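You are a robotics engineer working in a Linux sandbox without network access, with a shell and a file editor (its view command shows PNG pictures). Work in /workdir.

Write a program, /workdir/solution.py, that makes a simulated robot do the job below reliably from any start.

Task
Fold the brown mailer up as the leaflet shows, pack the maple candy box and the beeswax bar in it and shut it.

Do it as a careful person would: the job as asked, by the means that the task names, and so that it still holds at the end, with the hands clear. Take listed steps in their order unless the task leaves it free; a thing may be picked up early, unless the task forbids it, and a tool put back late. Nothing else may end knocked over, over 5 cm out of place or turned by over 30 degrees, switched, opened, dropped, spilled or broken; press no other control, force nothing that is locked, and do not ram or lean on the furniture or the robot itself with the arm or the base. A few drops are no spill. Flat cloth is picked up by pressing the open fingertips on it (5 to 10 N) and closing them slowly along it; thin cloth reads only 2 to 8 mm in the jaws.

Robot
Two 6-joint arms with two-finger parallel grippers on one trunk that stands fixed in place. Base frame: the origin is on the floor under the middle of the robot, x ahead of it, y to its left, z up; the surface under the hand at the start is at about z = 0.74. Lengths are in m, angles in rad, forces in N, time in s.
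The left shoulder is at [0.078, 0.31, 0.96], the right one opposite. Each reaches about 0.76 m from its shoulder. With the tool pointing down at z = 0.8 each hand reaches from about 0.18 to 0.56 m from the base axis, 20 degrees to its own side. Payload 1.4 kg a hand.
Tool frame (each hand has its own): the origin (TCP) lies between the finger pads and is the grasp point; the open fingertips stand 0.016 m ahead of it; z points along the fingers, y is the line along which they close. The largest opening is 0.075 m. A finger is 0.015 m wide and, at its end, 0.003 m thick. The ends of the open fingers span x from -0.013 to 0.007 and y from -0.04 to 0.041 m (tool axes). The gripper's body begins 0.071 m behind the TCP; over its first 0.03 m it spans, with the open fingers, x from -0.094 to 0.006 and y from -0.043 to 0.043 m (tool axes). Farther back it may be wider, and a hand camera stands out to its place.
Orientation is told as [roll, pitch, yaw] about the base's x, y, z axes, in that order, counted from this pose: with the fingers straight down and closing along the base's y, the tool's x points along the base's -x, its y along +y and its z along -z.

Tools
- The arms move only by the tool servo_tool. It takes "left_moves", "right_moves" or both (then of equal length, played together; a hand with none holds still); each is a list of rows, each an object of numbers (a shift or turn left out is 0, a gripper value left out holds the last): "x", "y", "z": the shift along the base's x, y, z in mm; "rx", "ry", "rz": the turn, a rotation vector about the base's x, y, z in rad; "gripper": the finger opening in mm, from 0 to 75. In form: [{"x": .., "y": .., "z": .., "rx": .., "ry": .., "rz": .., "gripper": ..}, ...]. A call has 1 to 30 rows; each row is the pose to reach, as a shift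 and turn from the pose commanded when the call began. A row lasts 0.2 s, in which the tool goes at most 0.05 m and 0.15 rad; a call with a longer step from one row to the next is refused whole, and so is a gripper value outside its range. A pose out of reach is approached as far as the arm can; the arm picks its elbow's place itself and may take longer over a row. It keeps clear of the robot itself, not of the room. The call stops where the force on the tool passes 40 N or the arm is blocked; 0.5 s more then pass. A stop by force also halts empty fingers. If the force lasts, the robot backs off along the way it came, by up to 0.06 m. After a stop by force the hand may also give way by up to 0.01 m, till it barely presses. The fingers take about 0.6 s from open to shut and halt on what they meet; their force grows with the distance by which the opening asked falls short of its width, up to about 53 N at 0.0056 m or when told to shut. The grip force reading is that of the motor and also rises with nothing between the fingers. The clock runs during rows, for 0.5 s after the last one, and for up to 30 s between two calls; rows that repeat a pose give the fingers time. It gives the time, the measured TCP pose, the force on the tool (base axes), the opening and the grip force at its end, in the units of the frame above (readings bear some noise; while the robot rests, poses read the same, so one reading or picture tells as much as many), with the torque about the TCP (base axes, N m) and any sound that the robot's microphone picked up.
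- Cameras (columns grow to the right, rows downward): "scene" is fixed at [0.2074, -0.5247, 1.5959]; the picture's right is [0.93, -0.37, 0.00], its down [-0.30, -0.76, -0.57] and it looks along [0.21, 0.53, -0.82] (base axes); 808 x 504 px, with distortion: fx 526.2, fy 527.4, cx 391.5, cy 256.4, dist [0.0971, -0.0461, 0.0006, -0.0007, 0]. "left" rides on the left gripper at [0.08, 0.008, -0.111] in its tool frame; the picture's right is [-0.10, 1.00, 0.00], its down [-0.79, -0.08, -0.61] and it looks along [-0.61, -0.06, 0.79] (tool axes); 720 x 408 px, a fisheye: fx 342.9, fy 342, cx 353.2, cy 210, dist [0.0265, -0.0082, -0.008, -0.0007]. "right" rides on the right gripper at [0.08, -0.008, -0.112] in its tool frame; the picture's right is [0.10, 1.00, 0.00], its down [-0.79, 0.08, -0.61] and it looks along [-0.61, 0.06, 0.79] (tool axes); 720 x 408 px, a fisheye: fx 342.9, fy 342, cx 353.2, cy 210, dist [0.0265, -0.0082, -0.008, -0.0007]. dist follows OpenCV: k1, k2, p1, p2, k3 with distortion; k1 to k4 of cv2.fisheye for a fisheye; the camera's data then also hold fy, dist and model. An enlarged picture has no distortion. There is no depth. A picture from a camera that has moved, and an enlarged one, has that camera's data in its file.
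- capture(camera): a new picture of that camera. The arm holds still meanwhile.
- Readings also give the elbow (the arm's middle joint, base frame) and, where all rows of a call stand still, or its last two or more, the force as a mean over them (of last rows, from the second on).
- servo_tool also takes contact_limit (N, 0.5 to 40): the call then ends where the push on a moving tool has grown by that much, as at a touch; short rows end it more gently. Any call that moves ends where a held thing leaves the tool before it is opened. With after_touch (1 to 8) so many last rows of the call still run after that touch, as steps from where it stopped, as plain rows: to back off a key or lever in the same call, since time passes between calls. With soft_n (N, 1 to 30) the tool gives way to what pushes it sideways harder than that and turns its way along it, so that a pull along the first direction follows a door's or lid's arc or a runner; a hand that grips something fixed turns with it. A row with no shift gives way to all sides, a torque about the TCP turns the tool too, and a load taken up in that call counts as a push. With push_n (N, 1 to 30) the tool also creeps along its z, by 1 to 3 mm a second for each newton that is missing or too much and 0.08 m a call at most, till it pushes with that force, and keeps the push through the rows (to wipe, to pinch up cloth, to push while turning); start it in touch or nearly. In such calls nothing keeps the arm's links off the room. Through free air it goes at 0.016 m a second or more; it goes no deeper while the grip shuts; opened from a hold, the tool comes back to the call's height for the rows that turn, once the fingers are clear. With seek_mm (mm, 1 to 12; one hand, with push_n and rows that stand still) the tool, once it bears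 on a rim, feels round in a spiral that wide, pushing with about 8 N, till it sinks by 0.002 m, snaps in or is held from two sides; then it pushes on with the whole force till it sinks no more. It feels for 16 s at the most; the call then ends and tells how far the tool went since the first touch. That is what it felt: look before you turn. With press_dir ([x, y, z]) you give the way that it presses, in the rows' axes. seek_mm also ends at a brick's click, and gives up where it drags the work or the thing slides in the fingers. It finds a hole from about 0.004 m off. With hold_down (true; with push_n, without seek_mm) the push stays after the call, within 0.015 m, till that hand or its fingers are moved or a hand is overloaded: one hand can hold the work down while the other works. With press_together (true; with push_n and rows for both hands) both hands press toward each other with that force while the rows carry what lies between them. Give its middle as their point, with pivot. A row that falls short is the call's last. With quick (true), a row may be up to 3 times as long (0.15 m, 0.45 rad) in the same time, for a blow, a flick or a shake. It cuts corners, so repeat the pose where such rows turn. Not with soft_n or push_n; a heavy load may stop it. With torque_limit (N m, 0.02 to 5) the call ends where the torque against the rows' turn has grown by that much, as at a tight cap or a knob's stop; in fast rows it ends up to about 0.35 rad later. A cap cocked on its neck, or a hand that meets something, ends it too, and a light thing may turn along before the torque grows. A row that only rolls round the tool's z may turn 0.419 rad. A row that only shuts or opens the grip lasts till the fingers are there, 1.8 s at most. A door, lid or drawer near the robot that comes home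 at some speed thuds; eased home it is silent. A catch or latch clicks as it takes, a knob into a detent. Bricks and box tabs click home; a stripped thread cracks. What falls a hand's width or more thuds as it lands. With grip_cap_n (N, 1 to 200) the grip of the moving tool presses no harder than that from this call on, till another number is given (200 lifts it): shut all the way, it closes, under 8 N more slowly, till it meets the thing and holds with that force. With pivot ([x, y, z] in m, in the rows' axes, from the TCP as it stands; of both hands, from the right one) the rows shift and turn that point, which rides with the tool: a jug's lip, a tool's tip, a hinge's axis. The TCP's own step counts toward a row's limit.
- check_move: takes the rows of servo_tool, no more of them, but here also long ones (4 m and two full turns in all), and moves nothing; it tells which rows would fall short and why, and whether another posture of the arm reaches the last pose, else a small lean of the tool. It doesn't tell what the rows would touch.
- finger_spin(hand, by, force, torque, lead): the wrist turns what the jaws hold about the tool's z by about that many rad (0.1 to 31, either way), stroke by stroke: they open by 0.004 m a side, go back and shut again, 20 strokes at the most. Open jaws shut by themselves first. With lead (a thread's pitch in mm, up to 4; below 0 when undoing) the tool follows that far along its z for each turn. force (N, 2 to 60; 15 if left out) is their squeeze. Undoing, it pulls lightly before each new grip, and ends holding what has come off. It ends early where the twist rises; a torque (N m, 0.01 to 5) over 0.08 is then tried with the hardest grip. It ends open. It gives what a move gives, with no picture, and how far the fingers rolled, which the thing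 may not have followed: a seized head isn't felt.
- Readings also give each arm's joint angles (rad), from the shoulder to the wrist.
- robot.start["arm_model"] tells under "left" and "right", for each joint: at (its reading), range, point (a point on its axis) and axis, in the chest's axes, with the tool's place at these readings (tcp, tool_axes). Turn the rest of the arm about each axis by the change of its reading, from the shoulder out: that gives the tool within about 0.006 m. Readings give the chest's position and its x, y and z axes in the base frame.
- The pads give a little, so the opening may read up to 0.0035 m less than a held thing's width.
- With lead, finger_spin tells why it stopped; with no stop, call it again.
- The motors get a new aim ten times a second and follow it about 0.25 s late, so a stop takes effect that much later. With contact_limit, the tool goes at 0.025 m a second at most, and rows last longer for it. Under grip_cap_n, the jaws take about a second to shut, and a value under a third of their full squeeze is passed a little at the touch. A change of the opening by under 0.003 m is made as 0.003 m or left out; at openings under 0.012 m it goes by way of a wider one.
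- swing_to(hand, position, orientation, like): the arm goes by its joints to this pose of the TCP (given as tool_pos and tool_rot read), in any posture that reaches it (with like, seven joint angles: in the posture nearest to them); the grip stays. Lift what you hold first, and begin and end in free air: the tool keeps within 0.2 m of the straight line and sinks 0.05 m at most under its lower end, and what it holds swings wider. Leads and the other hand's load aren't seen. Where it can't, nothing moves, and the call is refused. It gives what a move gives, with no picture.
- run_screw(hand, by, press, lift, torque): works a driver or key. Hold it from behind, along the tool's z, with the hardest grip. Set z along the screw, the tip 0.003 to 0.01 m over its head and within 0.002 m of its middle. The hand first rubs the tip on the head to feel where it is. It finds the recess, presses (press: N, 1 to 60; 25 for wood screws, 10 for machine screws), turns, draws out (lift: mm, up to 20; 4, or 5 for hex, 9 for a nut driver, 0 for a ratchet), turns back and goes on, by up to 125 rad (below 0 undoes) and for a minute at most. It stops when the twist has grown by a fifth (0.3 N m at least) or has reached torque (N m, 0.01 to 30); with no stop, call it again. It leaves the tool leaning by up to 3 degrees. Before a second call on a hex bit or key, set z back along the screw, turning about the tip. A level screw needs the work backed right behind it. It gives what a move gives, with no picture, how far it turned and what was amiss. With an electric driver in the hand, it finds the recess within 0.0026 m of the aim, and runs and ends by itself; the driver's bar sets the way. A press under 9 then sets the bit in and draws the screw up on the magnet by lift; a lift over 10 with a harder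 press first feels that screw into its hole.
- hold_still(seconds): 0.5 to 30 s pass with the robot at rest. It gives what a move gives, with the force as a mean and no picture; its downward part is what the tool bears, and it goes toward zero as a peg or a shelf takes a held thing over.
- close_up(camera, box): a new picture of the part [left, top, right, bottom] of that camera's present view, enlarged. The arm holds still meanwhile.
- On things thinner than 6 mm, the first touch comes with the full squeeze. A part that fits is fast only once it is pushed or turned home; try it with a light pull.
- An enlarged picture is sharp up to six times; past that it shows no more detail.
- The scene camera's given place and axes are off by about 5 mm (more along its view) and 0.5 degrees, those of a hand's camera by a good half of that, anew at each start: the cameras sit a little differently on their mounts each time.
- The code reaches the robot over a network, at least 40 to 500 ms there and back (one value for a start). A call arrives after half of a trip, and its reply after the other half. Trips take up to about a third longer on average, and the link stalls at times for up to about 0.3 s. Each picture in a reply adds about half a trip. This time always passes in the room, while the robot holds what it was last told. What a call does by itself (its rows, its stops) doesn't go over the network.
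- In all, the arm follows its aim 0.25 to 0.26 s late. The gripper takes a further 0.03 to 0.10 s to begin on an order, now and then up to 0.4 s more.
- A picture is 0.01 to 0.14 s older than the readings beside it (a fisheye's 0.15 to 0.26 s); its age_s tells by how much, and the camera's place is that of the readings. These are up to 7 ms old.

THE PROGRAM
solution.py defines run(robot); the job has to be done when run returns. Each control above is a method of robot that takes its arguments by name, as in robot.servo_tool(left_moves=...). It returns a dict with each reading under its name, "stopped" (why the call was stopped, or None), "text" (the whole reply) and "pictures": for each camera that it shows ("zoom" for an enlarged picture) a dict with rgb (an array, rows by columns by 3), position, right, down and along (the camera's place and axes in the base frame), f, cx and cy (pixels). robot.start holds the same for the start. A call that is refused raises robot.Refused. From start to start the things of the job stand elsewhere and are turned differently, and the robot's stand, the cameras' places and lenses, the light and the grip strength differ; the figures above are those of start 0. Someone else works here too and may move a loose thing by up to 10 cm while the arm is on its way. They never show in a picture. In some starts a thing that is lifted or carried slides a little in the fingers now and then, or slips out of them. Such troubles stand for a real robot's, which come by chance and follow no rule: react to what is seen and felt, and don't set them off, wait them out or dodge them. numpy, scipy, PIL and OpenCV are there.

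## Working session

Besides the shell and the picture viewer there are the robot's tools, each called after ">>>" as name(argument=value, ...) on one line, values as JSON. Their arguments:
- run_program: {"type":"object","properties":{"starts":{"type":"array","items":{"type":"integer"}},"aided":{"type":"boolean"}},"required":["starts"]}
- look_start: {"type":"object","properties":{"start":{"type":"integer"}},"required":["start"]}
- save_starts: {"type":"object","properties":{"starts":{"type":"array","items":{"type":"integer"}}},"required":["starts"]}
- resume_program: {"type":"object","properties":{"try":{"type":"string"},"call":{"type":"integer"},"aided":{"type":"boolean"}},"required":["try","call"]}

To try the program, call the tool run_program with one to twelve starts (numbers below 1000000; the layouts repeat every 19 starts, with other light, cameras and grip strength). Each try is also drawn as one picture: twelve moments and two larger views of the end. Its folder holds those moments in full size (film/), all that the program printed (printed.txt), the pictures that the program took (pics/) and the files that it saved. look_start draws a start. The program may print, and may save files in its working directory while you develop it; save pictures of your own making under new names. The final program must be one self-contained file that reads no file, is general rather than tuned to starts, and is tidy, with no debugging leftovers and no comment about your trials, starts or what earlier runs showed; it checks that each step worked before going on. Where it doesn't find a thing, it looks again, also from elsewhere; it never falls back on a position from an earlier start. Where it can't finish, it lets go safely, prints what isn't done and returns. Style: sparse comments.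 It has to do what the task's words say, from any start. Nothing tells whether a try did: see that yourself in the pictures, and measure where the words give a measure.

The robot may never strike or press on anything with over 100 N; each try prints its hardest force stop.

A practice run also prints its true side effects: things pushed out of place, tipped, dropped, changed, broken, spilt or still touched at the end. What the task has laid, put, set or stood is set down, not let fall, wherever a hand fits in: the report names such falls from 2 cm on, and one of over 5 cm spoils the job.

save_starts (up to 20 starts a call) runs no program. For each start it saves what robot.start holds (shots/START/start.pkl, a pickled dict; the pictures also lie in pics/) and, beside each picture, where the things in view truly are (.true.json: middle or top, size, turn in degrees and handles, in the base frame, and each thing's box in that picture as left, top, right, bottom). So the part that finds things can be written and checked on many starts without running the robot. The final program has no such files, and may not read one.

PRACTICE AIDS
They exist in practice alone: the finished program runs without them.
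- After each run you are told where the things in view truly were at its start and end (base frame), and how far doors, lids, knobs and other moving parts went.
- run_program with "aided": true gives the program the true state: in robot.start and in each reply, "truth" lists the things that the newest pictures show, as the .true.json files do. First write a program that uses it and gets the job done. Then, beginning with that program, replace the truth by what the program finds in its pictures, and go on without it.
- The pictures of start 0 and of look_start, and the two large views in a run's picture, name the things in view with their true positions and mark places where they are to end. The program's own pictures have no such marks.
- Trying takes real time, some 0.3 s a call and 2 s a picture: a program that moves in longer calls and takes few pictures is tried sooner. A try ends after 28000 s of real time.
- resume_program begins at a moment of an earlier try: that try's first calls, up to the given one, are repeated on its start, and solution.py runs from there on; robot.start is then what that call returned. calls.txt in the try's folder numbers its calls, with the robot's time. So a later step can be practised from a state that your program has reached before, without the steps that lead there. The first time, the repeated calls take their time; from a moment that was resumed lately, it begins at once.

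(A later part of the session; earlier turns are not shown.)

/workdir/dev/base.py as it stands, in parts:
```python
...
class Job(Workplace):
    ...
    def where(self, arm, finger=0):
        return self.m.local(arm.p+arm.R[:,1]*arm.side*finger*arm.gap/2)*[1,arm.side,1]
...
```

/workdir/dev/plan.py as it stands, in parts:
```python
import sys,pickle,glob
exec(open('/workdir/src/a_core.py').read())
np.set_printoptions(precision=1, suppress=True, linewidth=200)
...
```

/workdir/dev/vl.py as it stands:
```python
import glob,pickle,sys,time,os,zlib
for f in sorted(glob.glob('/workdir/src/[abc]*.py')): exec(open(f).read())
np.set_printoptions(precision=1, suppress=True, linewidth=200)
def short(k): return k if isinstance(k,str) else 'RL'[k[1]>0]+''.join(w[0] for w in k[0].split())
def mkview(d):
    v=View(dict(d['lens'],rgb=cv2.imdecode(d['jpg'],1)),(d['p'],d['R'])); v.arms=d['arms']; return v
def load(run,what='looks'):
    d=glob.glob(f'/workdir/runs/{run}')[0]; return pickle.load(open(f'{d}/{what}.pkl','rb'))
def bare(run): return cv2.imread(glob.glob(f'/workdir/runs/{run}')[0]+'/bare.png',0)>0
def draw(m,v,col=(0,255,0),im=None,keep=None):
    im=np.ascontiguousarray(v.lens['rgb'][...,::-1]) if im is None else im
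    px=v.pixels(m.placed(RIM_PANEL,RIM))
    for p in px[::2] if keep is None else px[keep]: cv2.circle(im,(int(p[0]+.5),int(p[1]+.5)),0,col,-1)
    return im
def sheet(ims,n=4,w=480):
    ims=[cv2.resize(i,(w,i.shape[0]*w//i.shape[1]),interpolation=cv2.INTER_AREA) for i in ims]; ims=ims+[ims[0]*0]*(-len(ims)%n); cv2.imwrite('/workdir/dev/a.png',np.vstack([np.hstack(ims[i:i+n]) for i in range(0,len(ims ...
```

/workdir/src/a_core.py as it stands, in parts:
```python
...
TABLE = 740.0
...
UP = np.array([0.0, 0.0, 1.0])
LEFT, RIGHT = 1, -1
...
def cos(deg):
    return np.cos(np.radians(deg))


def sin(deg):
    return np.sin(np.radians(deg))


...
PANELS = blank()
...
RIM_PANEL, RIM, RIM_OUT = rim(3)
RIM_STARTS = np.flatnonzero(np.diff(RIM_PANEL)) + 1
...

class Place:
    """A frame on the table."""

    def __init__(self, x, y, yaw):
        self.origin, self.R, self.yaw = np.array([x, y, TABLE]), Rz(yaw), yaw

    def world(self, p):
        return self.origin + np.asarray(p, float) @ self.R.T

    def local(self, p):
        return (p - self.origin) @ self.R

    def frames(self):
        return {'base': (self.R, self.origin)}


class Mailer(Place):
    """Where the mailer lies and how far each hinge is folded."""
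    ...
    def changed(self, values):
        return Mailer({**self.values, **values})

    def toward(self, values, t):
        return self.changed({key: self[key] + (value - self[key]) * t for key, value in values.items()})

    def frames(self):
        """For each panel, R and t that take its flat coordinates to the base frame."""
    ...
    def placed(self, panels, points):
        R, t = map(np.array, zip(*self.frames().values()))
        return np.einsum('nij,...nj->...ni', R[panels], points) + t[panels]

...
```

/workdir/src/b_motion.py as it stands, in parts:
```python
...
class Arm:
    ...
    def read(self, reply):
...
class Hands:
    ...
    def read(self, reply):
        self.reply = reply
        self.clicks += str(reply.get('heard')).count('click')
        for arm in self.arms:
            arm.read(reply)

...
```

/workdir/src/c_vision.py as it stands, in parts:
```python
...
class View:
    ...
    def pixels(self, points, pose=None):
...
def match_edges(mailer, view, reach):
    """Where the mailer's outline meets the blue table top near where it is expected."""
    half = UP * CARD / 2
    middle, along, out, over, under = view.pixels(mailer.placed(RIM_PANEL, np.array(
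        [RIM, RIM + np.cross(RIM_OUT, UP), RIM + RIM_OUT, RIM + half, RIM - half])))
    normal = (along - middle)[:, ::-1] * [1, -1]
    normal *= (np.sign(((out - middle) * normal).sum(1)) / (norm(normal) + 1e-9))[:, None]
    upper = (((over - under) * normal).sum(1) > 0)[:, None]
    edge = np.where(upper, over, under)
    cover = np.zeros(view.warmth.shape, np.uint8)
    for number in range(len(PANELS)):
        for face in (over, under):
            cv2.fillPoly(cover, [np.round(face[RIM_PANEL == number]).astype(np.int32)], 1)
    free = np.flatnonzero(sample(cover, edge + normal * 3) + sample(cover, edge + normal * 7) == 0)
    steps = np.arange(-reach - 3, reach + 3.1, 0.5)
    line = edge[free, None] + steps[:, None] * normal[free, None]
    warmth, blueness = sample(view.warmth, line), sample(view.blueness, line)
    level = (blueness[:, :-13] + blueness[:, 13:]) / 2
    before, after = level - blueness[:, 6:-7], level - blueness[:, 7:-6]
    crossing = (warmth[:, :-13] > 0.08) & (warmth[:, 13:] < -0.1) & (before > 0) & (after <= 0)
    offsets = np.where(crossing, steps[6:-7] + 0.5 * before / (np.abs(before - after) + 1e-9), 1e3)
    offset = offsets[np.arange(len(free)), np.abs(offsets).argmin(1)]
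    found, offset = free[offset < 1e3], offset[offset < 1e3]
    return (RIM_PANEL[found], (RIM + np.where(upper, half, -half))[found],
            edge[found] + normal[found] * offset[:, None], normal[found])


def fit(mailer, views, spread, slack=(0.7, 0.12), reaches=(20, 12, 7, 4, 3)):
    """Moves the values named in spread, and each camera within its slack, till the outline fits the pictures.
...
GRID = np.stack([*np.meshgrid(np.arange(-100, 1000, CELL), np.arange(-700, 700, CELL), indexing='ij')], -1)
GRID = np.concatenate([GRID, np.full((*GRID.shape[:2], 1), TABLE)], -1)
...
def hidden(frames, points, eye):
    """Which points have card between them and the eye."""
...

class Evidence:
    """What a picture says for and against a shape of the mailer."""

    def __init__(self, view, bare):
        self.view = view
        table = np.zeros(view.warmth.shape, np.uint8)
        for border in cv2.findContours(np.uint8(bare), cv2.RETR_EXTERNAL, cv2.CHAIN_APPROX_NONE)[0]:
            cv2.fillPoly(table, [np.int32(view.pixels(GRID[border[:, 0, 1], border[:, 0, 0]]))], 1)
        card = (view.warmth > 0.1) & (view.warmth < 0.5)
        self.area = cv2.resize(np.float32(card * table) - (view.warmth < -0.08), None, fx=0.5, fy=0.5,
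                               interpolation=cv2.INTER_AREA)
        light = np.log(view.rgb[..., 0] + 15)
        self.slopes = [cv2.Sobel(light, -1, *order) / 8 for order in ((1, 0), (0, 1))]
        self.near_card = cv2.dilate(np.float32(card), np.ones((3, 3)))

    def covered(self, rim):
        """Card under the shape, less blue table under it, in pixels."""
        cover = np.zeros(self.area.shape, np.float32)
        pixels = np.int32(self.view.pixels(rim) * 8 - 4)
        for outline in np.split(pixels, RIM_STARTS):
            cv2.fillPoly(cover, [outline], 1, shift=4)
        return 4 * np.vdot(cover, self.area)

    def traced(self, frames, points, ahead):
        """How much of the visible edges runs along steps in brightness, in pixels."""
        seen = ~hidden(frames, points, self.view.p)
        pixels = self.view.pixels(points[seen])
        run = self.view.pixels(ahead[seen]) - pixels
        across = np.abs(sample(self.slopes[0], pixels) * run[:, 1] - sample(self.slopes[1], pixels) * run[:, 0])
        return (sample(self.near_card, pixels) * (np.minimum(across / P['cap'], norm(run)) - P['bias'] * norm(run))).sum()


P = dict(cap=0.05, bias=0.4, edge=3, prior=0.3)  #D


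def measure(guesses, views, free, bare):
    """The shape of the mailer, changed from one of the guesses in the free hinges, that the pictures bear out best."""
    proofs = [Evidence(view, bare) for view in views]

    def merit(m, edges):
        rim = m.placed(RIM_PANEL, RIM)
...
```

View /workdir/dev/a.png

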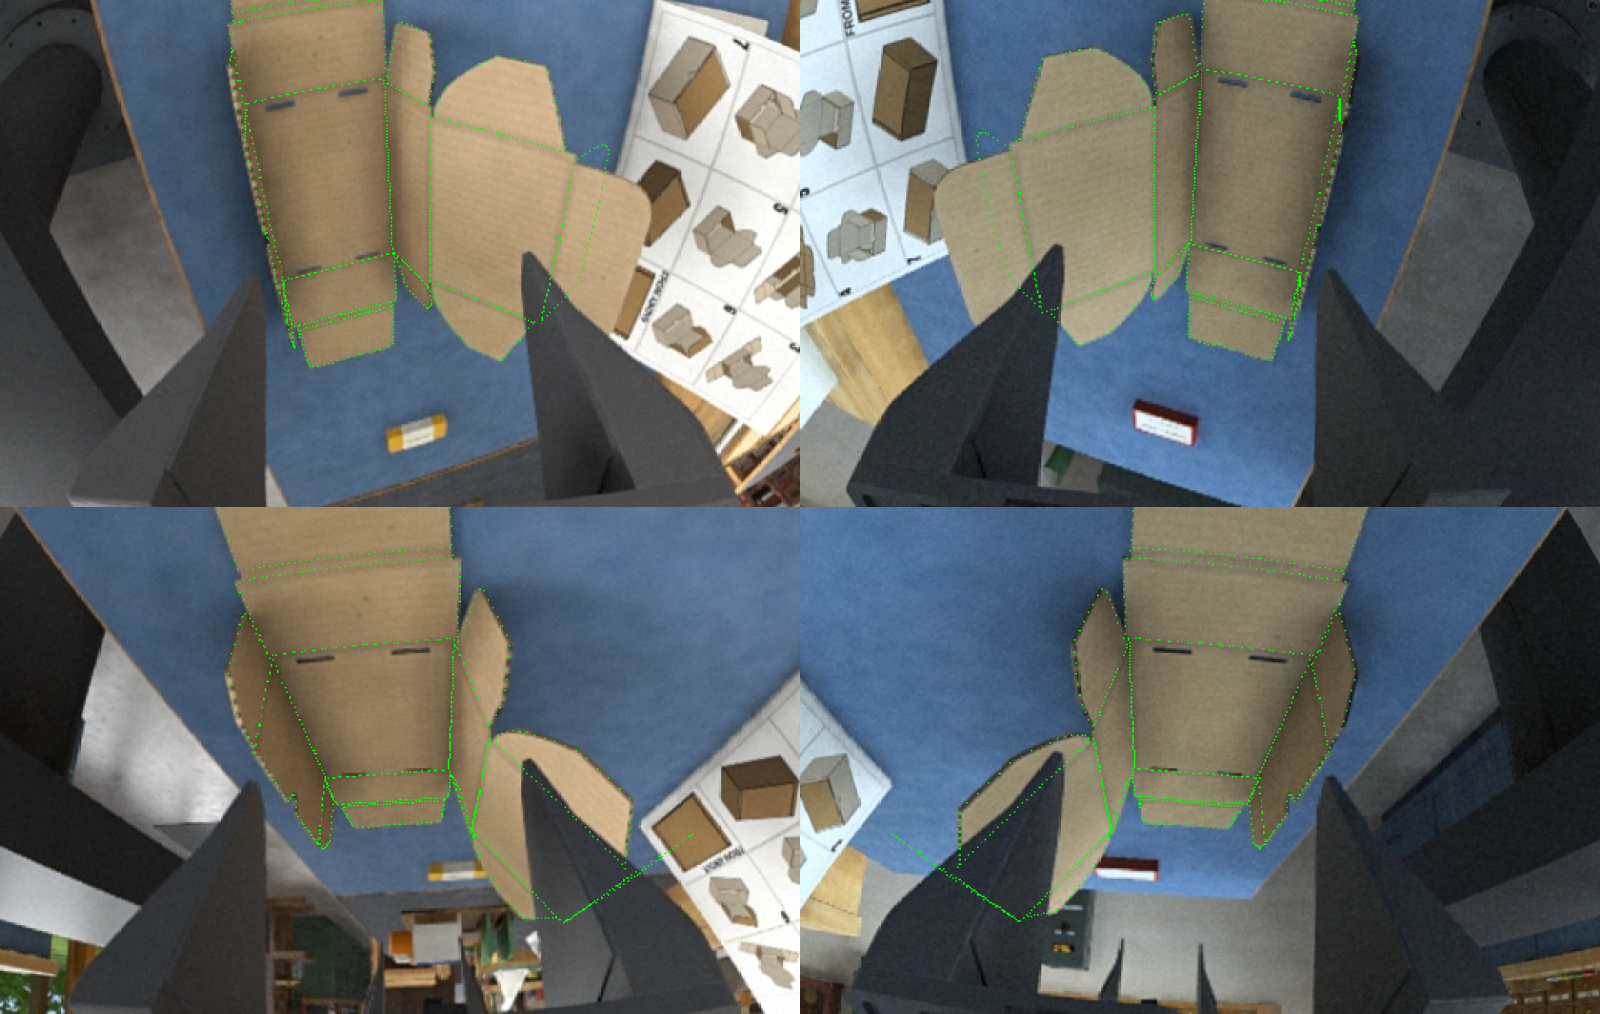

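```bash
cd /workdir && cat > dev/v2.py <<'E'
exec(open('/workdir/dev/vl.py').read())
L=load(sys.argv[1]); l=L[int(sys.argv[2])]; t=Mailer(l['truth']); print({short(k):round(v) for k,v in l['truth'].items()})
views=[mkview(d) for d in l['views']]
fit(t,views,{},reaches=(6,4,3))
ims=[]
for v in views:
    px=v.pixels(t.placed(RIM_PANEL,RIM)); fr=tuple(map(np.array, zip(*t.frames().values()))); k=~hidden(fr,t.placed(RIM_PANEL,RIM),v.p)
    c=px.mean(0).astype(int); x0=max(0,c[0]-130); y0=max(0,min(408-220,c[1]-110))
    im=cv2.resize(np.ascontiguousarray(v.lens['rgb'][y0:y0+220,x0:x0+260,::-1]),None,fx=3,fy=3,interpolation=cv2.INTER_CUBIC)
    for p in (px[k]-[x0,y0])*3+1: cv2.circle(im,(int(p[0]+.5),int(p[1]+.5)),1,(0,255,0),-1)
    ims.append(im)
sheet(ims,2,780)
E
python3 dev/v2.py 087_start5 19
```

```text
{'base': 0, 'front': 89, 'back': 91, 'lid': 92, 'tuck': 88, 'Lfe': 90, 'Lbe': 90, 'Lw': 89, 'Lo': 90, 'Lt': 90, 'Li': 89, 'Rfe': 90, 'Rbe': 90, 'Rw': 89, 'Ro': 90, 'Rt': 94, 'Ri': 86, 'x': 389, 'y': -1, 'yaw': -4}
```

View /workdir/dev/a.png

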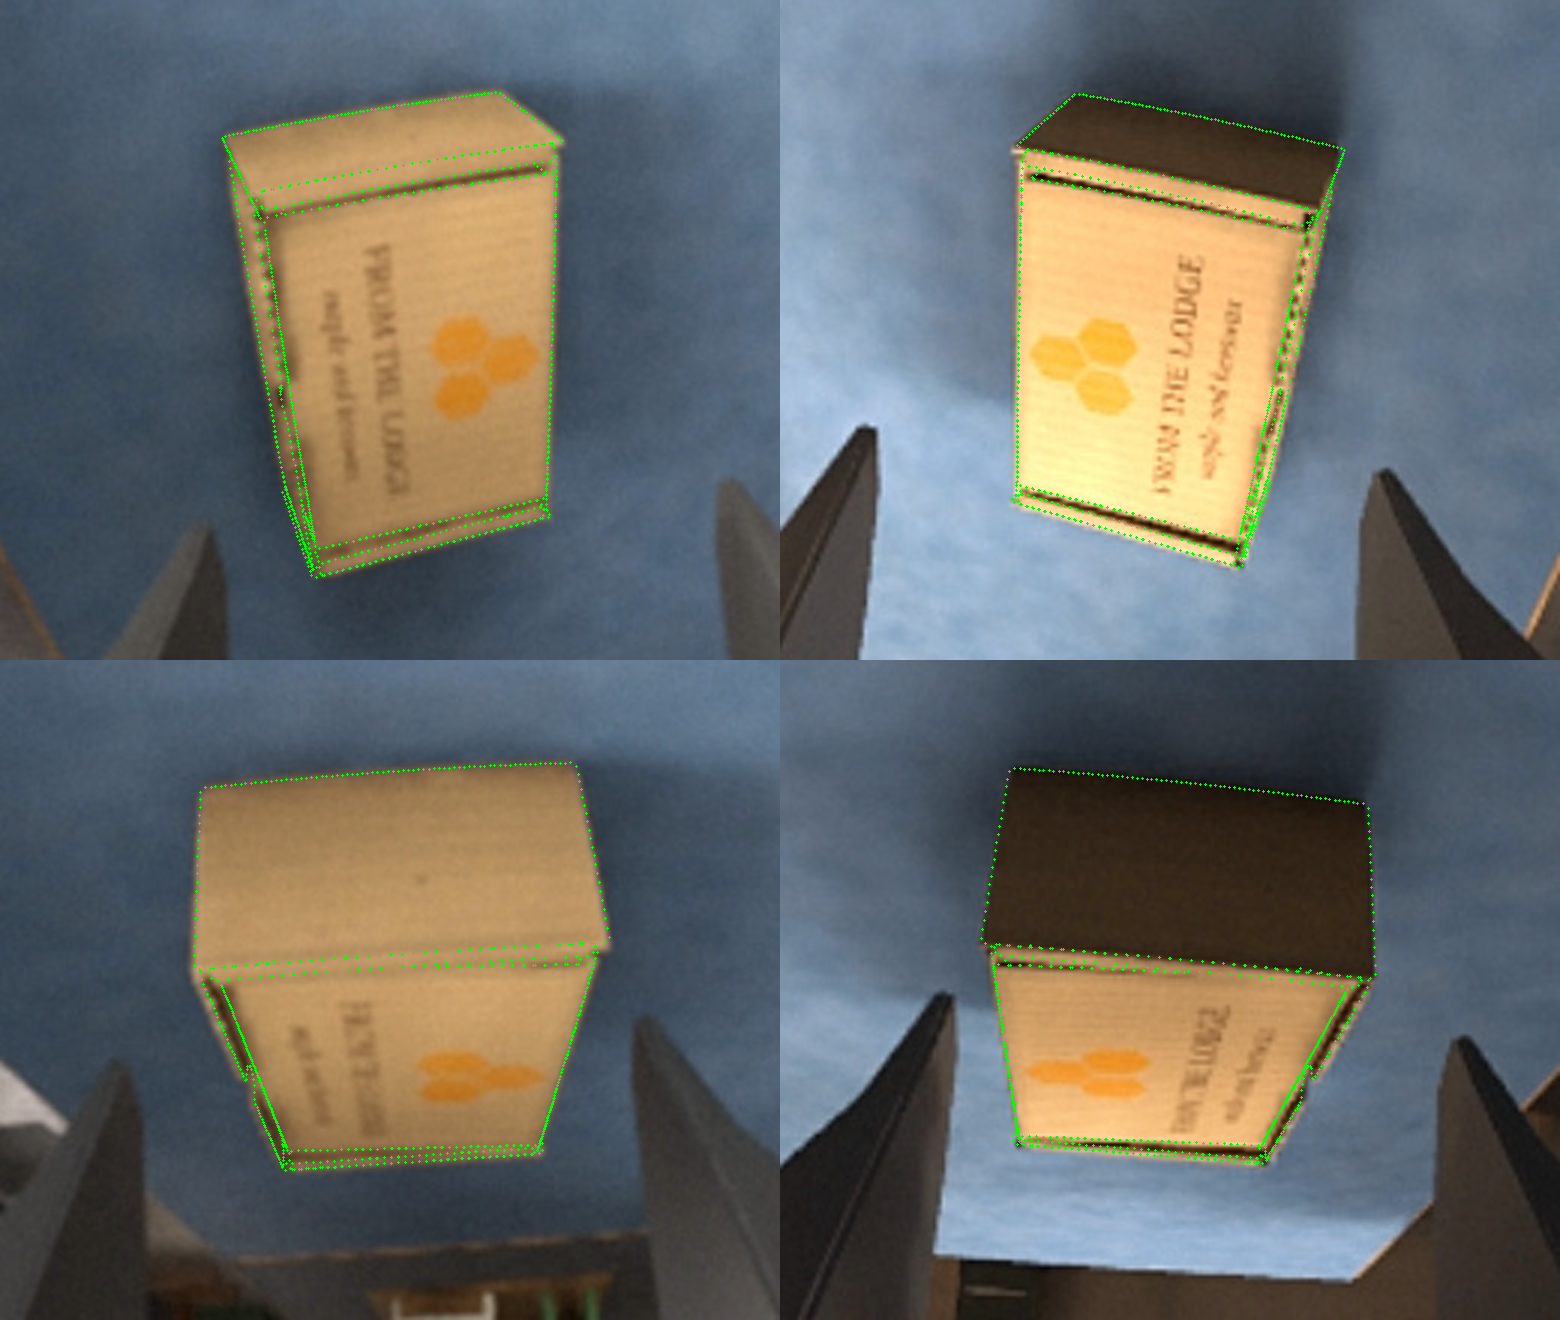

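```bash
cd /workdir && cp -r src old/src_087 && python3 - <<'E'
s=open('src/c_vision.py').read()
i=s.index('P = dict(cap')
s=s[:i]+'''P = dict(cap=0.05, bias=0.4, edge=3, prior=2, firm=8)  #D


def measure(before, expected, views, bare):
    """The shape of the mailer that the pictures bear out best, and the share of the card in them that it explains."""
    proofs = [Evidence(view, bare) for view in views]
    hoped, free = before.changed(expected), before.free_hinges()

    def merit(m, edges=True):
        rim = m.placed(RIM_PANEL, RIM)
        total = sum(proof.covered(rim) for proof in proofs)
        if edges:
            frames = tuple(map(np.array, zip(*m.frames().values())))
            ahead = m.placed(RIM_PANEL[::2], (RIM + 6 * np.cross(RIM_OUT, UP))[::2])
            total += P['edge'] * sum(proof.traced(frames, rim[::2], ahead) for proof in proofs)
        return total - sum(abs(m[key] - hoped[key]) * (P['prior'] if key in expected else P['firm']) for key in free)

    def climb(m, moves, steps, edges):
        best = merit(m, edges)
        for step, move, sign in itertools.product(steps, moves, (1, -1)):
            while True:
                trial = m.moved({key: sign * step * share for key, share in move.items()})
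                value = merit(trial, edges)
                if value <= best:
                    break
                m, best = trial, value
        return m

    def roughly(m):
        m = max((m.moved({'x': x, 'y': y}) for x, y in itertools.product((0, 45, -45, 90, -90), repeat=2)),
                key=lambda m: merit(m, False))
        return climb(climb(m, slides, (24, 12, 6), False), slides + hinges, (12, 6, 6, 3), False)

    slides = [{'x': 1}, {'y': 1}, {'yaw': 0.5}]
    hinges = [{key: 1} for key in free] + [{'back': 1, 'lid': -1}, {'lid': 1, 'tuck': -1}]
    spread = {'x': 10, 'y': 10, 'yaw': 5} | {key: 4 for key in free}
    poses = [(view.p, view.R) for view in views]
    m = max((roughly(before.toward(expected, t)) for t in ((1, 0.5, 0) if expected else [0])), key=merit)
    m = fit(m, views, spread, reaches=(10, 6, 4))[0]
    for key in free:
        m = max((m.moved({key: turned}) for turned in range(-48, 49, 4)), key=merit)
    m = climb(m, hinges, (3, 1.5), True)
    for view, pose in zip(views, poses):
        view.p, view.R = pose
    m = fit(m, views, spread, reaches=(6, 4, 3))[0]
    rim = m.placed(RIM_PANEL, RIM)
    return m, sum(proof.covered(rim) for proof in proofs) / (sum(4 * proof.area.clip(0).sum() for proof in proofs) + 1)
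'''
s=s.replace("cv2.findContours(np.uint8(bare), cv2.RETR_EXTERNAL","cv2.findContours(inside, cv2.RETR_EXTERNAL").replace("""        table = np.zeros(view.warmth.shape, np.uint8)
        for border""","""        table, inside = np.zeros(view.warmth.shape, np.uint8), cv2.erode(np.uint8(bare), np.ones((9, 9)))
        for border""")
open('src/c_vision.py','w').write(s)
s=open('src/a_core.py').read()
s=s.replace('''    def toward(self, values, t):
        return self.changed({key: self[key] + (value - self[key]) * t for key, value in values.items()})
''','''    def moved(self, by):
        return self.changed({key: self[key] + change for key, change in by.items()})

    def toward(self, values, t):
        return self.moved({key: (value - self[key]) * t for key, value in values.items()})

    def rolled(self, side):
        return self['outer', side] > 80 and self['top', side] + self['inner', side] > 145

    def free_hinges(self):
        """All but those that a rolled wall holds fast."""
        fast = [key for side in (LEFT, RIGHT) if self.rolled(side) for key in rolled_wall(side)]
        return [key for key in PANELS if key != 'base' and key not in fast]
''')
s=s.replace('''class Place:
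''','''def rolled_wall(side):
    return {(name, side): 90 for name in ('front ear', 'back ear', 'outer', 'top', 'inner')}


class Place:
''')
open('src/a_core.py','w').write(s)
E
cat > dev/v1.py <<'E'
exec(open('/workdir/dev/vl.py').read())
P.update(eval(os.environ.get('P','{}')))
MODE=os.environ.get('MODE','')
def one(run):
    L=load(run); B=bare(run); out=[]; m=None; rng=np.random.default_rng(1)
    for i,l in enumerate(L):
        if ONLY and i not in ONLY: m=Mailer(l['truth']); continue
        t=Mailer(l['truth']); before=m or Mailer(l['prior']); prev=L[i-1]['truth'] if i else l['prior']
        if 'before' in l: before=Mailer(l['before']); exp=l['expected']
        else: exp={k:v for k,v in l['prior'].items() if v!=prev[k]}|l['expected']
        if 'blind' in MODE: exp={}; before=Mailer(prev)
        if 'shift' in MODE:
            a=rng.uniform(0,360); by=dict(x=100*cos(a),y=100*sin(a),yaw=rng.uniform(-30,30)); before=Mailer(prev).moved(by); exp={k:v+by.get(k,0) for k,v in exp.items()}
        views=[mkview(d) for d in l['views']]; t0=time.time()
        m,q=measure(before,exp,views,B)
        err=np.array([m[k]-t[k] for k in ('x','y','yaw')]); bad=' '.join(f"{short(k)} {t[k]:.0f}{m[k]-t[k]:+.0f}" for k in PANELS if abs(m[k]-t[k])>LIM and k in before.free_hinges())
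        if bad or np.abs(err).max()>2 or q<.96: out.append(f"{i:2d} {l['step']:6s} {time.time()-t0:3.0f}s q{q:.3f} {err} "+bad)
        if ONLY: sheet([draw(m,v)[:330,100:620] for v in views],2,800)
        for s in (1,-1):
            if m.rolled(s): m=m.changed(rolled_wall(s))
    return run+'\n'+'\n'.join(out)
ONLY=eval(os.environ.get('ONLY','[]')); LIM=float(os.environ.get('LIM',3.5))
from multiprocessing import Pool
for s in Pool(2).map(one,sys.argv[1:]): print(s)
E
OMP_NUM_THREADS=1 python3 dev/v1.py 087_start10 087_start16 087_start5 087_start7
```

```text
087_start10
 2 back     4s q0.976 [0.6 0.6 0.1] Li 0+5
 3 back     3s q0.975 [0.8 0.7 0.1] Lt 0-5 Li 0+6
 4 back     3s q0.964 [ 0.3  0.6 -0.9] Lt 0-6 Li 0+7
 5 front    3s q0.971 [ 0.4 -0.4 -0.1] Lt 0-8 Li 0+9
 6 front    3s q0.972 [ 0.8  0.5 -0.4] Lt 0-8 Li 0+9
 7 front    3s q0.969 [ 1.4 -0.1 -0.2] tuck 0+5 Lt 1-9 Li 0+11
 8 front    3s q0.956 [ 0.8  0.4 -0.6] tuck 0+4 Lt 1-12 Li 0+13 Rt 0-4 Ri 0+4
 9 earsR    3s q0.964 [ 0.5 -0.  -0.8] Lt 1-12 Li 0+14 Rt 0-4 Ri 0+5
10 earsR    4s q0.969 [ 0.9  0.9 -0.7] Lt -0-14 Li 0+15 Rfe 91-5 Rbe 89-4 Rt 0-4 Ri 0+5
11 earsL    4s q0.972 [ 0.7  0.3 -0.6] Lt -0-13 Li 0+15 Rfe 91-4 Rbe 89-4 Rt -0-4 Ri 0+5
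12 stand    4s q0.964 [ 1.4  0.7 -0.3] Lt 1-15 Li 0+17 Rfe 91-6 Rbe 89-6 Rt -0-4 Ri 0+4
13 rollL    4s q0.957 [ 0.5  1.1 -0.2] Lfe 90+33 Lbe 90+22 Lt 90-14 Rfe 91-5 Rt -0-5 Ri 0+4
14 rollR    3s q0.949 [ 0.7  0.7 -0.1] Rt 90-17 Ri 90+6
15 packC    2s q0.952 [-0.4  0.7 -0.1] 
16 packB    2s q0.953 [ 0.1  0.8 -0.2] 
17 wings    2s q0.951 [ 0.3  1.1 -0.1] 
18 wingL    2s q0.957 [ 0.5  1.5 -0.8] 
19 wingR    2s q0.957 [-0.1  0.9 -0.5] 
21 shut     2s q0.954 [-0.   0.4  0.1] lid 92-5
087_start16
 0 back     4s q0.957 [0.2 0.3 0.3] Li -0+4
 1 back     4s q0.965 [0.  0.6 0.2] Lt 0-4 Li -0+6
 2 back     4s q0.943 [ 0.2 -0.4  0.2] Lt 0-8 Li -0+9
 3 back     3s q0.953 [ 0.1 -0.3 -0.1] Lt 0-10 Li 0+11
 4 front    3s q0.936 [ 0.6 -1.2 -0.7] Lt 0-13 Li 0+14
 5 front    3s q0.948 [0.8 0.3 0.1] Lt 1-13 Li 1+15
 6 front    3s q0.952 [ 0.4 -1.2 -0.2] Lt 1-16 Li 1+16
 7 earsR    3s q0.932 [ 0.5 -0.3 -0.5] Lt 1-17 Li 1+18 Rt 0-4 Ri 0+5
 8 earsR    3s q0.935 [ 0.3 -0.8 -0.5] Lt -0-20 Li 1+21 Rt 0-4 Ri 0+6
 9 earsL    3s q0.937 [ 0.7 -0.2 -0.4] Lt -0-17 Li 1+20 Rt 0-4 Ri 0+5
10 stand    3s q0.962 [ 0.3 -0.3 -0.3] Lt 1-16 Li 1+19 Rt 0-5 Ri 0+7
11 rollL    4s q0.953 [-0.4 -0.9 -0.2] Lfe 90+16 Lbe 90+22 Lt 90-17 Li 89+6 Rfe 92-5 Rt 0-6 Ri 0+7
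12 rollR    3s q0.942 [ 0.4 -0.5  0. ] Rbe 90-6 Rt 82-10 Ri 98+14
13 packC    2s q0.946 [0.6 0.6 0.1] 
14 packB    2s q0.951 [ 0.2 -0.4  0. ] 
15 wings    2s q0.947 [ 0.5  0.4 -0.5] 
16 wingL    2s q0.948 [-0.2  0.4 -0.6] 
17 wingR    2s q0.954 [ 0.1  0.5 -0.5] 
19 shut     2s q0.959 [-1.  -0.4 -0.1] lid 91-5 tuck 88+6
087_start5
 2 back     4s q0.982 [ 0.7 -0.1  0.3] Li 0+4
 3 back     4s q0.967 [ 0.2 -0.6  0.7] Li 0+4
 4 front    4s q0.975 [ 0.9 -0.4 -0.1] Lt 0-4 Li 0+6
 5 front    4s q0.962 [ 1.1 -0.3  0.4] tuck 0+6 Lt 1-6 Li 0+7
 6 front    4s q0.952 [0.8 0.2 0.9] Lt 1-7 Li 0+8
 7 earsR    4s q0.967 [ 1.2  0.5 -0. ] tuck 0+6 Lt 1-7 Li 0+8 Rt 0-4 Ri -0+4
 8 earsR    4s q0.971 [1.5 0.8 0.9] tuck 0+5 Lt -0-9 Li 0+10 Rfe 92-4 Rt 0-6 Ri -0+6
 9 earsL    5s q0.970 [1.5 0.7 0.8] tuck 0+4 Lt -0-9 Li 0+10 Rbe 88-4 Rt -0-8 Ri 0+8
10 stand    4s q0.966 [1.1 0.3 0.6] Lt 1-9 Li 0+10 Rfe 92-4 Rbe 88-5 Rt -0-9 Ri 0+10
11 rollL    4s q0.962 [0.8 1.2 0.1] Lfe 90+22 Lbe 90-7 Lt 90-12 Li 89+19 Rbe 88-4 Rt -0-9 Ri 0+9
12 rollR    3s q0.948 [0.3 0.5 0.1] Rfe 90-7 Rbe 90-11 Rt 90-19 Ri 89+10
13 packC    2s q0.956 [0.4 1.  0.1] 
14 packB    2s q0.957 [1.  0.5 0. ] 
15 wings    2s q0.955 [0.3 0.1 0.7] 
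16 wingL    2s q0.959 [0.1 0.8 0.6] 
19 shut     2s q0.967 [1.2 0.5 0.4] lid 92-5
087_start7
 3 back     4s q0.985 [-0.  -0.5  0.6] Li 0+4
 4 front    4s q0.988 [ 0.9 -0.1  0.4] Lt 0-5 Li 0+6
 5 front    5s q0.988 [ 0.5 -0.1  0.6] Lt 1-7 Li 1+7
 6 front    5s q0.987 [-0.  -0.1  0.4] Lt 1-7 Li 0+8
 7 earsR    5s q0.987 [ 0.5 -0.1  0.2] Lt 1-10 Li 0+10 Rt 0-4 Ri -0+4
 8 earsR    4s q0.987 [ 0.5 -0.4  0.2] Lt -0-10 Li 0+10 Rt 0-5 Ri -0+6
 9 earsL    4s q0.988 [ 0.7 -0.   0.3] Lt -0-9 Li 0+11 Rt -0-6 Ri 0+6
10 stand    4s q0.986 [-0.4 -0.6  0.3] Lt 1-11 Li 0+13 Rt -0-7 Ri 0+7
11 rollL    3s q0.981 [-0.3 -0.1  0.1] Lfe 90+14 Lbe 90+16 Lt 90-17 Li 90+6 Rt -0-6 Ri 0+6
12 rollR    2s q0.978 [-0.5 -0.1  0.1] Rfe 90-6 Rt 80-9 Ri 99-28
13 packC    2s q0.983 [ 0.1  0.5 -0.2] Rfe 90-7 Rbe 90-7 Rt 80-8 Ri 99-30
14 packB    2s q0.988 [-0.1 -0.1 -0.2] Rfe 90-8 Rbe 90-9 Rt 80-5 Ri 99-64
15 wings    3s q0.986 [-0.  -0.3  0.2] Rfe 90-8 Rbe 90-8 Rt 80-4 Ri 99-65
16 wingL    3s q0.986 [ 0.4 -0.5  0.1] Rfe 90-9 Rbe 90-8 Ri 99-66
17 wingR    3s q0.987 [-0.8 -1.1  0.2] Rfe 90-8 Rbe 90-6 Ri 99-63
18 tuck     3s q0.992 [ 0.1 -0.5 -0.1] Rfe 90-6 Rbe 90-7 Rt 80-4 Ri 99-60
19 shut     3s q0.990 [-0.8  0.5 -0.1] lid 91-6 tuck 88+7 Rfe 90-9 Rbe 90-9 Rt 80-8 Ri 99-63
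```

```bash
cd /workdir && python3 - <<'E'
s=open('src/a_core.py').read()
s=s.replace('''        return self['outer', side] > 80 and self['top', side] + self['inner', side] > 145
''','''        """A side wall springs far out again unless its tabs hold it."""
        return self['outer', side] > 80
''')
s=s.replace('''        """All but those that a rolled wall holds fast."""
        fast = [key for side in (LEFT, RIGHT) if self.rolled(side) for key in rolled_wall(side)]
        return [key for key in PANELS if key != 'base' and key not in fast]
''','''        """The hinges that can still turn, and whose panels are wide enough to show it."""
        fast = [key for side in (LEFT, RIGHT) if self.rolled(side) for key in rolled_wall(side)]
        return [key for key in PANELS if key not in ['base', ('top', LEFT), ('top', RIGHT), *fast]]
''')
open('src/a_core.py','w').write(s)
E
sed -i 's/q<.96/q<.93/' dev/v1.py
OMP_NUM_THREADS=1 python3 dev/v1.py 087_start10 087_start16 087_start5 087_start7; echo BLIND; LIM=6.5 MODE=blind OMP_NUM_THREADS=1 python3 dev/v1.py 087_start10 087_start16 087_start5 087_start7; echo SHIFT; LIM=6.5 MODE=shift OMP_NUM_THREADS=1 python3 dev/v1.py 087_start10 087_start16
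```

```text
087_start10
 7 front    4s q0.969 [ 1.3 -0.1 -0.2] tuck 0+4
 8 front    4s q0.956 [ 0.8  0.4 -0.6] tuck 0+4
10 earsR    3s q0.969 [ 0.9  0.9 -0.7] Rfe 91-5 Rbe 89-4
11 earsL    3s q0.971 [ 0.8  0.3 -0.6] Rfe 91-4 Rbe 89-4
12 stand    3s q0.964 [ 1.4  0.7 -0.3] Rfe 91-6 Rbe 89-6
13 rollL    3s q0.957 [ 0.6  1.1 -0.2] Lfe 90+33 Lbe 90+20 Li 90+7 Rfe 91-5
14 rollR    2s q0.949 [ 0.7  0.7 -0.1] Rfe 90+19 Rbe 90-9 Ri 90+8
21 shut     2s q0.954 [-0.   0.4  0.1] lid 92-5
087_start16
 7 earsR    4s q0.941 [ 0.6 -0.3 -0.5] tuck 0+64
 8 earsR    4s q0.936 [ 0.3 -0.8 -0.5] tuck 0+108
 9 earsL    3s q0.928 [ 0.7 -0.3 -0.4] tuck 0+112
10 stand    3s q0.944 [ 0.3 -0.3 -0.3] tuck 0+195
11 rollL    4s q0.936 [-0.3 -0.9 -0.2] tuck 0+233 Lfe 90+16 Lbe 90+22 Li 89+7 Rfe 92-6
12 rollR    3s q0.922 [ 0.4 -0.4  0. ] tuck 0+237 Rfe 90-5 Rbe 90-4 Ri 98-6
13 packC    2s q0.926 [0.6 0.6 0.1] tuck 0+239
14 packB    1s q0.934 [ 0.2 -0.4  0. ] tuck 0+231
15 wings    1s q0.931 [ 0.4  0.4 -0.5] tuck 0+234
16 wingL    1s q0.933 [-0.3  0.4 -0.6] tuck 0+231
17 wingR    1s q0.937 [ 0.1  0.5 -0.5] tuck 0+232
19 shut     1s q0.959 [-1.  -0.4 -0.1] lid 91-5
087_start5
 5 front    4s q0.962 [ 1.1 -0.4  0.4] tuck 0+6
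 8 earsR    3s q0.971 [1.5 0.8 0.9] tuck 0+4 Rfe 92-4
 9 earsL    3s q0.970 [1.6 0.7 0.8] tuck 0+4 Rbe 88-4
10 stand    4s q0.966 [1.1 0.3 0.7] Rfe 92-4 Rbe 88-5
11 rollL    3s q0.962 [0.8 1.2 0.1] Lfe 90+23 Lbe 90+16 Li 89+7 Rbe 88-4
12 rollR    3s q0.948 [ 0.3 -0.2 -0. ] Rbe 90-11 Ri 89+39
19 shut     2s q0.967 [1.2 0.5 0.4] lid 92-5
087_start7
11 rollL    4s q0.981 [-0.3 -0.1  0.1] Lfe 90+14 Lbe 90+16 Li 90+7
12 rollR    3s q0.978 [-0.5 -0.   0.1] Ri 99-9
19 shut     2s q0.991 [-0.7  0.3 -0.1] lid 91-6
BLIND
087_start10
13 rollL    4s q0.945 [ 1.1  0.7 -0.4] Lfe 90-9 Lbe 90-9 Lo 90-230 Li 90-90
14 rollR    3s q0.894 [ 0.4  0.4 -0.2] Rfe 90-7 Rbe 90-9 Ro 90-199 Ri 90-149
21 shut     2s q0.915 [0.3 0.4 0.1] lid 92-68 tuck 88-85 Lw 89-87 Rw 89+92
087_start16
 3 back     4s q0.951 [ 0.3 -0.3 -0.1] tuck 0-13
 9 earsL    3s q0.935 [ 0.8 -0.4 -0.4] Lfe 95-62
11 rollL    3s q0.939 [-0.1 -0.9 -0.3] Lfe 90-7 Lbe 90-9 Lo 90-230 Li 89-90
12 rollR    3s q0.923 [ 0.3 -0.4  0. ] Rfe 90-11 Rbe 90-15 Ro 90-230 Ri 98-130
19 shut     2s q0.925 [-0.7 -0.6 -0.1] lid 91-68 tuck 88-85 Lw 91+89 Rw 90+90
087_start5
11 rollL    4s q0.915 [ 1.   1.2 -0. ] Lfe 90-9 Lbe 90-8 Lo 90-201 Li 89-115 Rfe 92-9
12 rollR    3s q0.891 [ 0.2  0.3 -0. ] Rfe 90-7 Rbe 90-10 Ro 90-200 Ri 89-150
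19 shut     2s q0.941 [1.5 0.4 0.4] lid 92-68 tuck 88-86 Lw 89-88 Rw 89+91
087_start7
 8 earsR    4s q0.986 [ 0.7 -0.2  0.2] Rfe 92-62
11 rollL    4s q0.970 [ 0.  -0.2  0. ] Lfe 90-7 Lbe 90-8 Lo 90-230 Li 90-90
12 rollR    3s q0.964 [-0.6  0.2  0.2] Rfe 90-10 Rbe 90-14 Ro 90-250 Ri 99-97
19 shut     2s q0.973 [-0.4  0.3 -0.1] lid 91-68 tuck 88-88 Lw 91+89 Rw 91-90
SHIFT
087_start10
13 rollL    4s q0.957 [ 0.5  1.1 -0.2] Lfe 90+22 Lbe 90+21 Li 90+7
14 rollR    3s q0.949 [ 0.7  0.8 -0.1] Rfe 90+19 Rbe 90-8 Ri 90+8
087_start16
11 rollL    4s q0.953 [-0.3 -0.8 -0.2] Lfe 90+16 Lbe 90+22 Li 89+7
12 rollR    3s q0.941 [ 0.3 -1.2 -0. ] Ri 98+15
```

```bash
cd /workdir && cp src/c_vision.py old/c_vision_a.py && python3 - <<'E'
s=open('src/c_vision.py').read()
i=s.index('class Evidence'); j=s.index('P = dict(cap')
s=s[:i]+'''class Evidence:
    """What a picture says for and against a shape of the mailer."""

    def __init__(self, view, bare):
        self.view = view
        table, inside = np.zeros(view.warmth.shape, np.uint8), cv2.erode(np.uint8(bare), np.ones((9, 9)))
        for border in cv2.findContours(inside, cv2.RETR_EXTERNAL, cv2.CHAIN_APPROX_NONE)[0]:
            cv2.fillPoly(table, [np.int32(view.pixels(GRID[border[:, 0, 1], border[:, 0, 0]]))], 1)
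        card = (view.warmth > 0.1) & (view.warmth < 0.5)
        self.card = halved(card * table)
        self.area = halved(card * (0.2 + 0.8 * table) - (view.warmth < -0.08))
        light = np.log(view.rgb[..., 0] + 15)
        slopes = [cv2.Sobel(light, -1, *order) / 8 / P['cap'] for order in ((1, 0), (0, 1))]
        ridges = cv2.Canny(*[np.int16(100 * slope) for slope in slopes], P['lo'], P['hi'], L2gradient=True) > 0
        self.edges = cv2.dilate(np.float32(card), np.ones((3, 3))) * (ridges * np.hypot(*slopes).clip(0, 1) - P['bias'])

    def cover(self, rim):
        cover = np.zeros(self.area.shape, np.float32)
        for outline in np.split(np.int32(self.view.pixels(rim) * 8 - 4), RIM_STARTS):
            cv2.fillPoly(cover, [outline], 1, shift=4)
        return cover

    def covered(self, rim):
        """Card under the shape, less blue table under it, in pixels."""
        return 4 * np.vdot(self.cover(rim), self.area)

    def traced(self, frames, strokes):
        """How much of the visible edges runs along steps in brightness, in pixels."""
        band = np.zeros(self.edges.shape, np.float32)
        seen = ~hidden(frames, strokes.mean(1), self.view.p)
        cv2.polylines(band, np.int32(self.view.pixels(strokes[seen]) * 16), False, 1, 2, shift=4)
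        return np.vdot(band, self.edges)

    def misfit(self, rim):
        """The area in pixels, slivers aside, of card left out of the shape and of table within it."""
        wrong = np.where(self.cover(rim) > 0, self.area < -0.5, self.card > 0.5)
        return 4 * int(cv2.morphologyEx(np.uint8(wrong), cv2.MORPH_OPEN, np.ones((3, 3))).sum())


'''+s[j:]
s=s.replace('''class Evidence:''','''def halved(image):
    return cv2.resize(np.float32(image), None, fx=0.5, fy=0.5, interpolation=cv2.INTER_AREA)


class Evidence:''')
s=s.replace("P = dict(cap=0.05, bias=0.4, edge=3, prior=2, firm=8)","P = dict(cap=0.04, bias=0.1, edge=4, prior=2, firm=6, lo=15, hi=35)")
s=s.replace('''            ahead = m.placed(RIM_PANEL[::2], (RIM + 6 * np.cross(RIM_OUT, UP))[::2])
            total += P['edge'] * sum(proof.traced(frames, rim[::2], ahead) for proof in proofs)
''','''            strokes = m.placed(RIM_PANEL, RIM + np.cross(RIM_OUT, UP) * [[[1.5]], [[-1.5]]]).swapaxes(0, 1)
            total += P['edge'] * sum(proof.traced(frames, strokes) for proof in proofs)
''')
s=s.replace('''    rim = m.placed(RIM_PANEL, RIM)
    return m, sum(proof.covered(rim) for proof in proofs) / (sum(4 * proof.area.clip(0).sum() for proof in proofs) + 1)
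''','''    return m, sum(proof.misfit(m.placed(RIM_PANEL, RIM)) for proof in proofs)
''')
s=s.replace('''        total = sum(proof.covered(rim) for proof in proofs)
        if edges''','''        total = sum(proof.covered(rim) for proof in proofs) - 200 * max(0, TABLE - 3 - rim[:, 2].min())
        if edges''')
open('src/c_vision.py','w').write(s)
E
sed -i 's/q<.93/q>QL/; s/q{q:.3f}/q{q}/; s/^ONLY=/QL=int(os.environ.get("QL",600)); ONLY=/' dev/v1.py
OMP_NUM_THREADS=1 python3 dev/v1.py 087_start10 087_start16 087_start5 087_start7
```

```text
087_start10
 0 back     7s q2112 [-0.1  0.2 -0.6] 
 1 back     7s q2288 [ 0.5  0.4 -0.5] 
 2 back     6s q2028 [0.6 0.6 0.1] 
 3 back     6s q2204 [0.8 0.6 0.1] 
 4 back     6s q2400 [ 0.3  0.5 -0.9] 
 5 front    5s q2220 [ 0.4 -0.4 -0.1] 
 6 front    6s q2276 [ 0.9  0.6 -0.4] 
 7 front    6s q2484 [ 1.4 -0.1 -0.2] 
 8 front    6s q3424 [ 0.8  0.4 -0.6] 
 9 earsR    6s q2356 [ 0.6 -0.1 -0.7] 
10 earsR    6s q2208 [ 0.9  0.9 -0.7] tuck 0+4 Rfe 91-5 Rbe 89-4
11 earsL    6s q2280 [ 0.7  0.3 -0.7] Rfe 91-4 Rbe 89-4
12 stand    5s q2128 [ 1.4  0.7 -0.3] Rfe 91-6 Rbe 89-5
13 rollL    6s q1944 [ 0.6  1.3 -0.2] Lfe 90+58 Lbe 90+39 Li 90+11
14 rollR    4s q2160 [ 0.6 -0.1 -0.2] Rfe 90+44 Rbe 90-9 Ri 90+25
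15 packC    2s q1828 [-0.4  0.7 -0.1] 
16 packB    2s q1844 [ 0.1  0.9 -0.2] 
17 wings    3s q1728 [ 0.4  1.1 -0.1] 
18 wingL    3s q1396 [ 0.5  1.5 -0.8] 
19 wingR    3s q1460 [-0.   0.8 -0.5] 
20 tuck     3s q1416 [ 0.4  0.8 -0.5] 
21 shut     3s q1316 [-0.   0.4  0.1] lid 92-5 Rw 89-17
087_start16
 0 back     6s q1656 [0.2 0.3 0.3] 
 1 back     6s q1924 [0.  0.6 0.2] 
 2 back     6s q1640 [ 0.2 -0.4  0.2] 
 3 back     6s q2444 [ 0.1 -0.4 -0.1] 
 4 front    6s q3756 [ 0.6 -1.2 -0.7] 
 5 front    6s q2676 [0.8 0.3 0. ] 
 6 front    5s q2528 [ 0.5 -1.2 -0.2] 
 7 earsR    6s q3936 [ 0.6 -0.3 -0.5] 
 8 earsR    6s q4756 [ 0.3 -0.8 -0.5] 
 9 earsL    6s q4560 [ 0.7 -0.2 -0.4] 
10 stand    5s q1500 [ 0.3 -0.3 -0.3] 
11 rollL    6s q1816 [-0.2 -0.6 -0.2] Lfe 90+39 Lbe 90+36 Li 89+37
12 rollR    5s q1964 [ 0.4 -0.3  0. ] Rfe 90+15 Rbe 90-15
13 packC    2s q1796 [0.6 0.6 0.1] 
14 packB    2s q1660 [ 0.2 -0.4  0. ] 
15 wings    3s q2076 [ 0.5  0.4 -0.5] 
16 wingL    3s q1980 [-0.1  0.4 -0.6] 
17 wingR    3s q1784 [ 0.1  0.5 -0.5] 
18 tuck     3s q872 [-0.1  0.1 -0.2] 
19 shut     3s q988 [-1.  -0.4 -0.1] lid 91-5 Rw 90-16
087_start5
 0 back     6s q1704 [ 0.8 -0.3  0.4] 
 1 back     6s q1604 [ 0.6 -0.8  0.4] 
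 2 back     5s q1692 [ 0.7 -0.1  0.3] 
 3 back     6s q2472 [ 0.2 -0.8  0.7] 
 4 front    5s q1464 [ 0.9 -0.3 -0.1] 
 5 front    5s q3320 [ 1.1 -0.3  0.4] 
 6 front    5s q3968 [0.8 0.1 0.9] 
 7 earsR    5s q2112 [ 1.2  0.5 -0. ] 
 8 earsR    5s q1992 [1.5 0.7 0.9] tuck 0+4 Rfe 92-4
 9 earsL    6s q2320 [1.6 0.7 0.8] tuck 0+4 Rbe 88-4
10 stand    6s q1964 [1.1 0.3 0.6] Rfe 92-4 Rbe 88-5
11 rollL    6s q1852 [0.8 1.3 0.1] Lfe 90+34 Lbe 90+20
12 rollR    4s q1840 [ 0.3 -0.2 -0. ] Rfe 90-10 Rbe 90-10 Ri 89+38
13 packC    3s q1636 [0.4 1.  0.1] 
14 packB    3s q1756 [1.  0.5 0. ] 
15 wings    3s q1804 [0.3 0.1 0.7] 
16 wingL    3s q1856 [0.1 0.8 0.6] 
17 wingR    3s q1576 [0.2 0.3 0.7] 
18 tuck     3s q1332 [0.8 0.7 0.8] 
19 shut     3s q1084 [1.2 0.5 0.4] lid 92-5 Lw 89-4 Rw 89-18
087_start7
 0 back     6s q736 [-0.6 -0.1 -0.2] 
 1 back     5s q764 [ 0.4 -0.1 -0.2] 
 2 back     6s q712 [-0.1 -0.2 -0.2] 
 3 back     6s q672 [-0.  -0.5  0.6] 
 4 front    6s q796 [ 0.9 -0.1  0.4] 
 5 front    6s q804 [ 0.5 -0.1  0.6] 
 6 front    6s q744 [ 0.  -0.1  0.4] 
 7 earsR    6s q792 [ 0.5 -0.2  0.2] 
 8 earsR    5s q724 [ 0.6 -0.4  0.2] 
 9 earsL    6s q696 [0.8 0.  0.3] 
11 rollL    5s q1044 [-0.3 -0.1  0.1] Lbe 90+19 Li 90+7
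12 rollR    4s q864 [-0.5 -0.   0.1] Rfe 90+19 Rbe 90+20 Ri 99-7
16 wingL    3s q624 [ 0.4 -0.4  0.1] 
19 shut     3s q172 [-0.7  0.3 -0.1] lid 91-6
```

```bash
cd /workdir && cat > dev/v3.py <<'E'
exec(open('/workdir/dev/vl.py').read())
run=sys.argv[1]; L=load(run); l=L[int(sys.argv[2])]; t=Mailer(l['truth']); B=bare(run)
views=[mkview(d) for d in l['views']]
fit(t,views,{},reaches=(6,4,3)); ims=[]
for v in views:
    e=Evidence(v,B); c=e.cover(t.placed(RIM_PANEL,RIM)); w=np.where(c>0,e.area<-.5,e.card>.5); w=cv2.resize(cv2.morphologyEx(np.uint8(w),cv2.MORPH_OPEN,np.ones((3,3))),None,fx=2,fy=2)>0
    im=np.ascontiguousarray(v.lens['rgb'][...,::-1]); im[e.edges>.3]=(255,0,255); im[w]=(0,0,255); ims.append(im)
sheet(ims,2,720)
E
python3 dev/v3.py 087_start16 9
```

```text
(no output)
```

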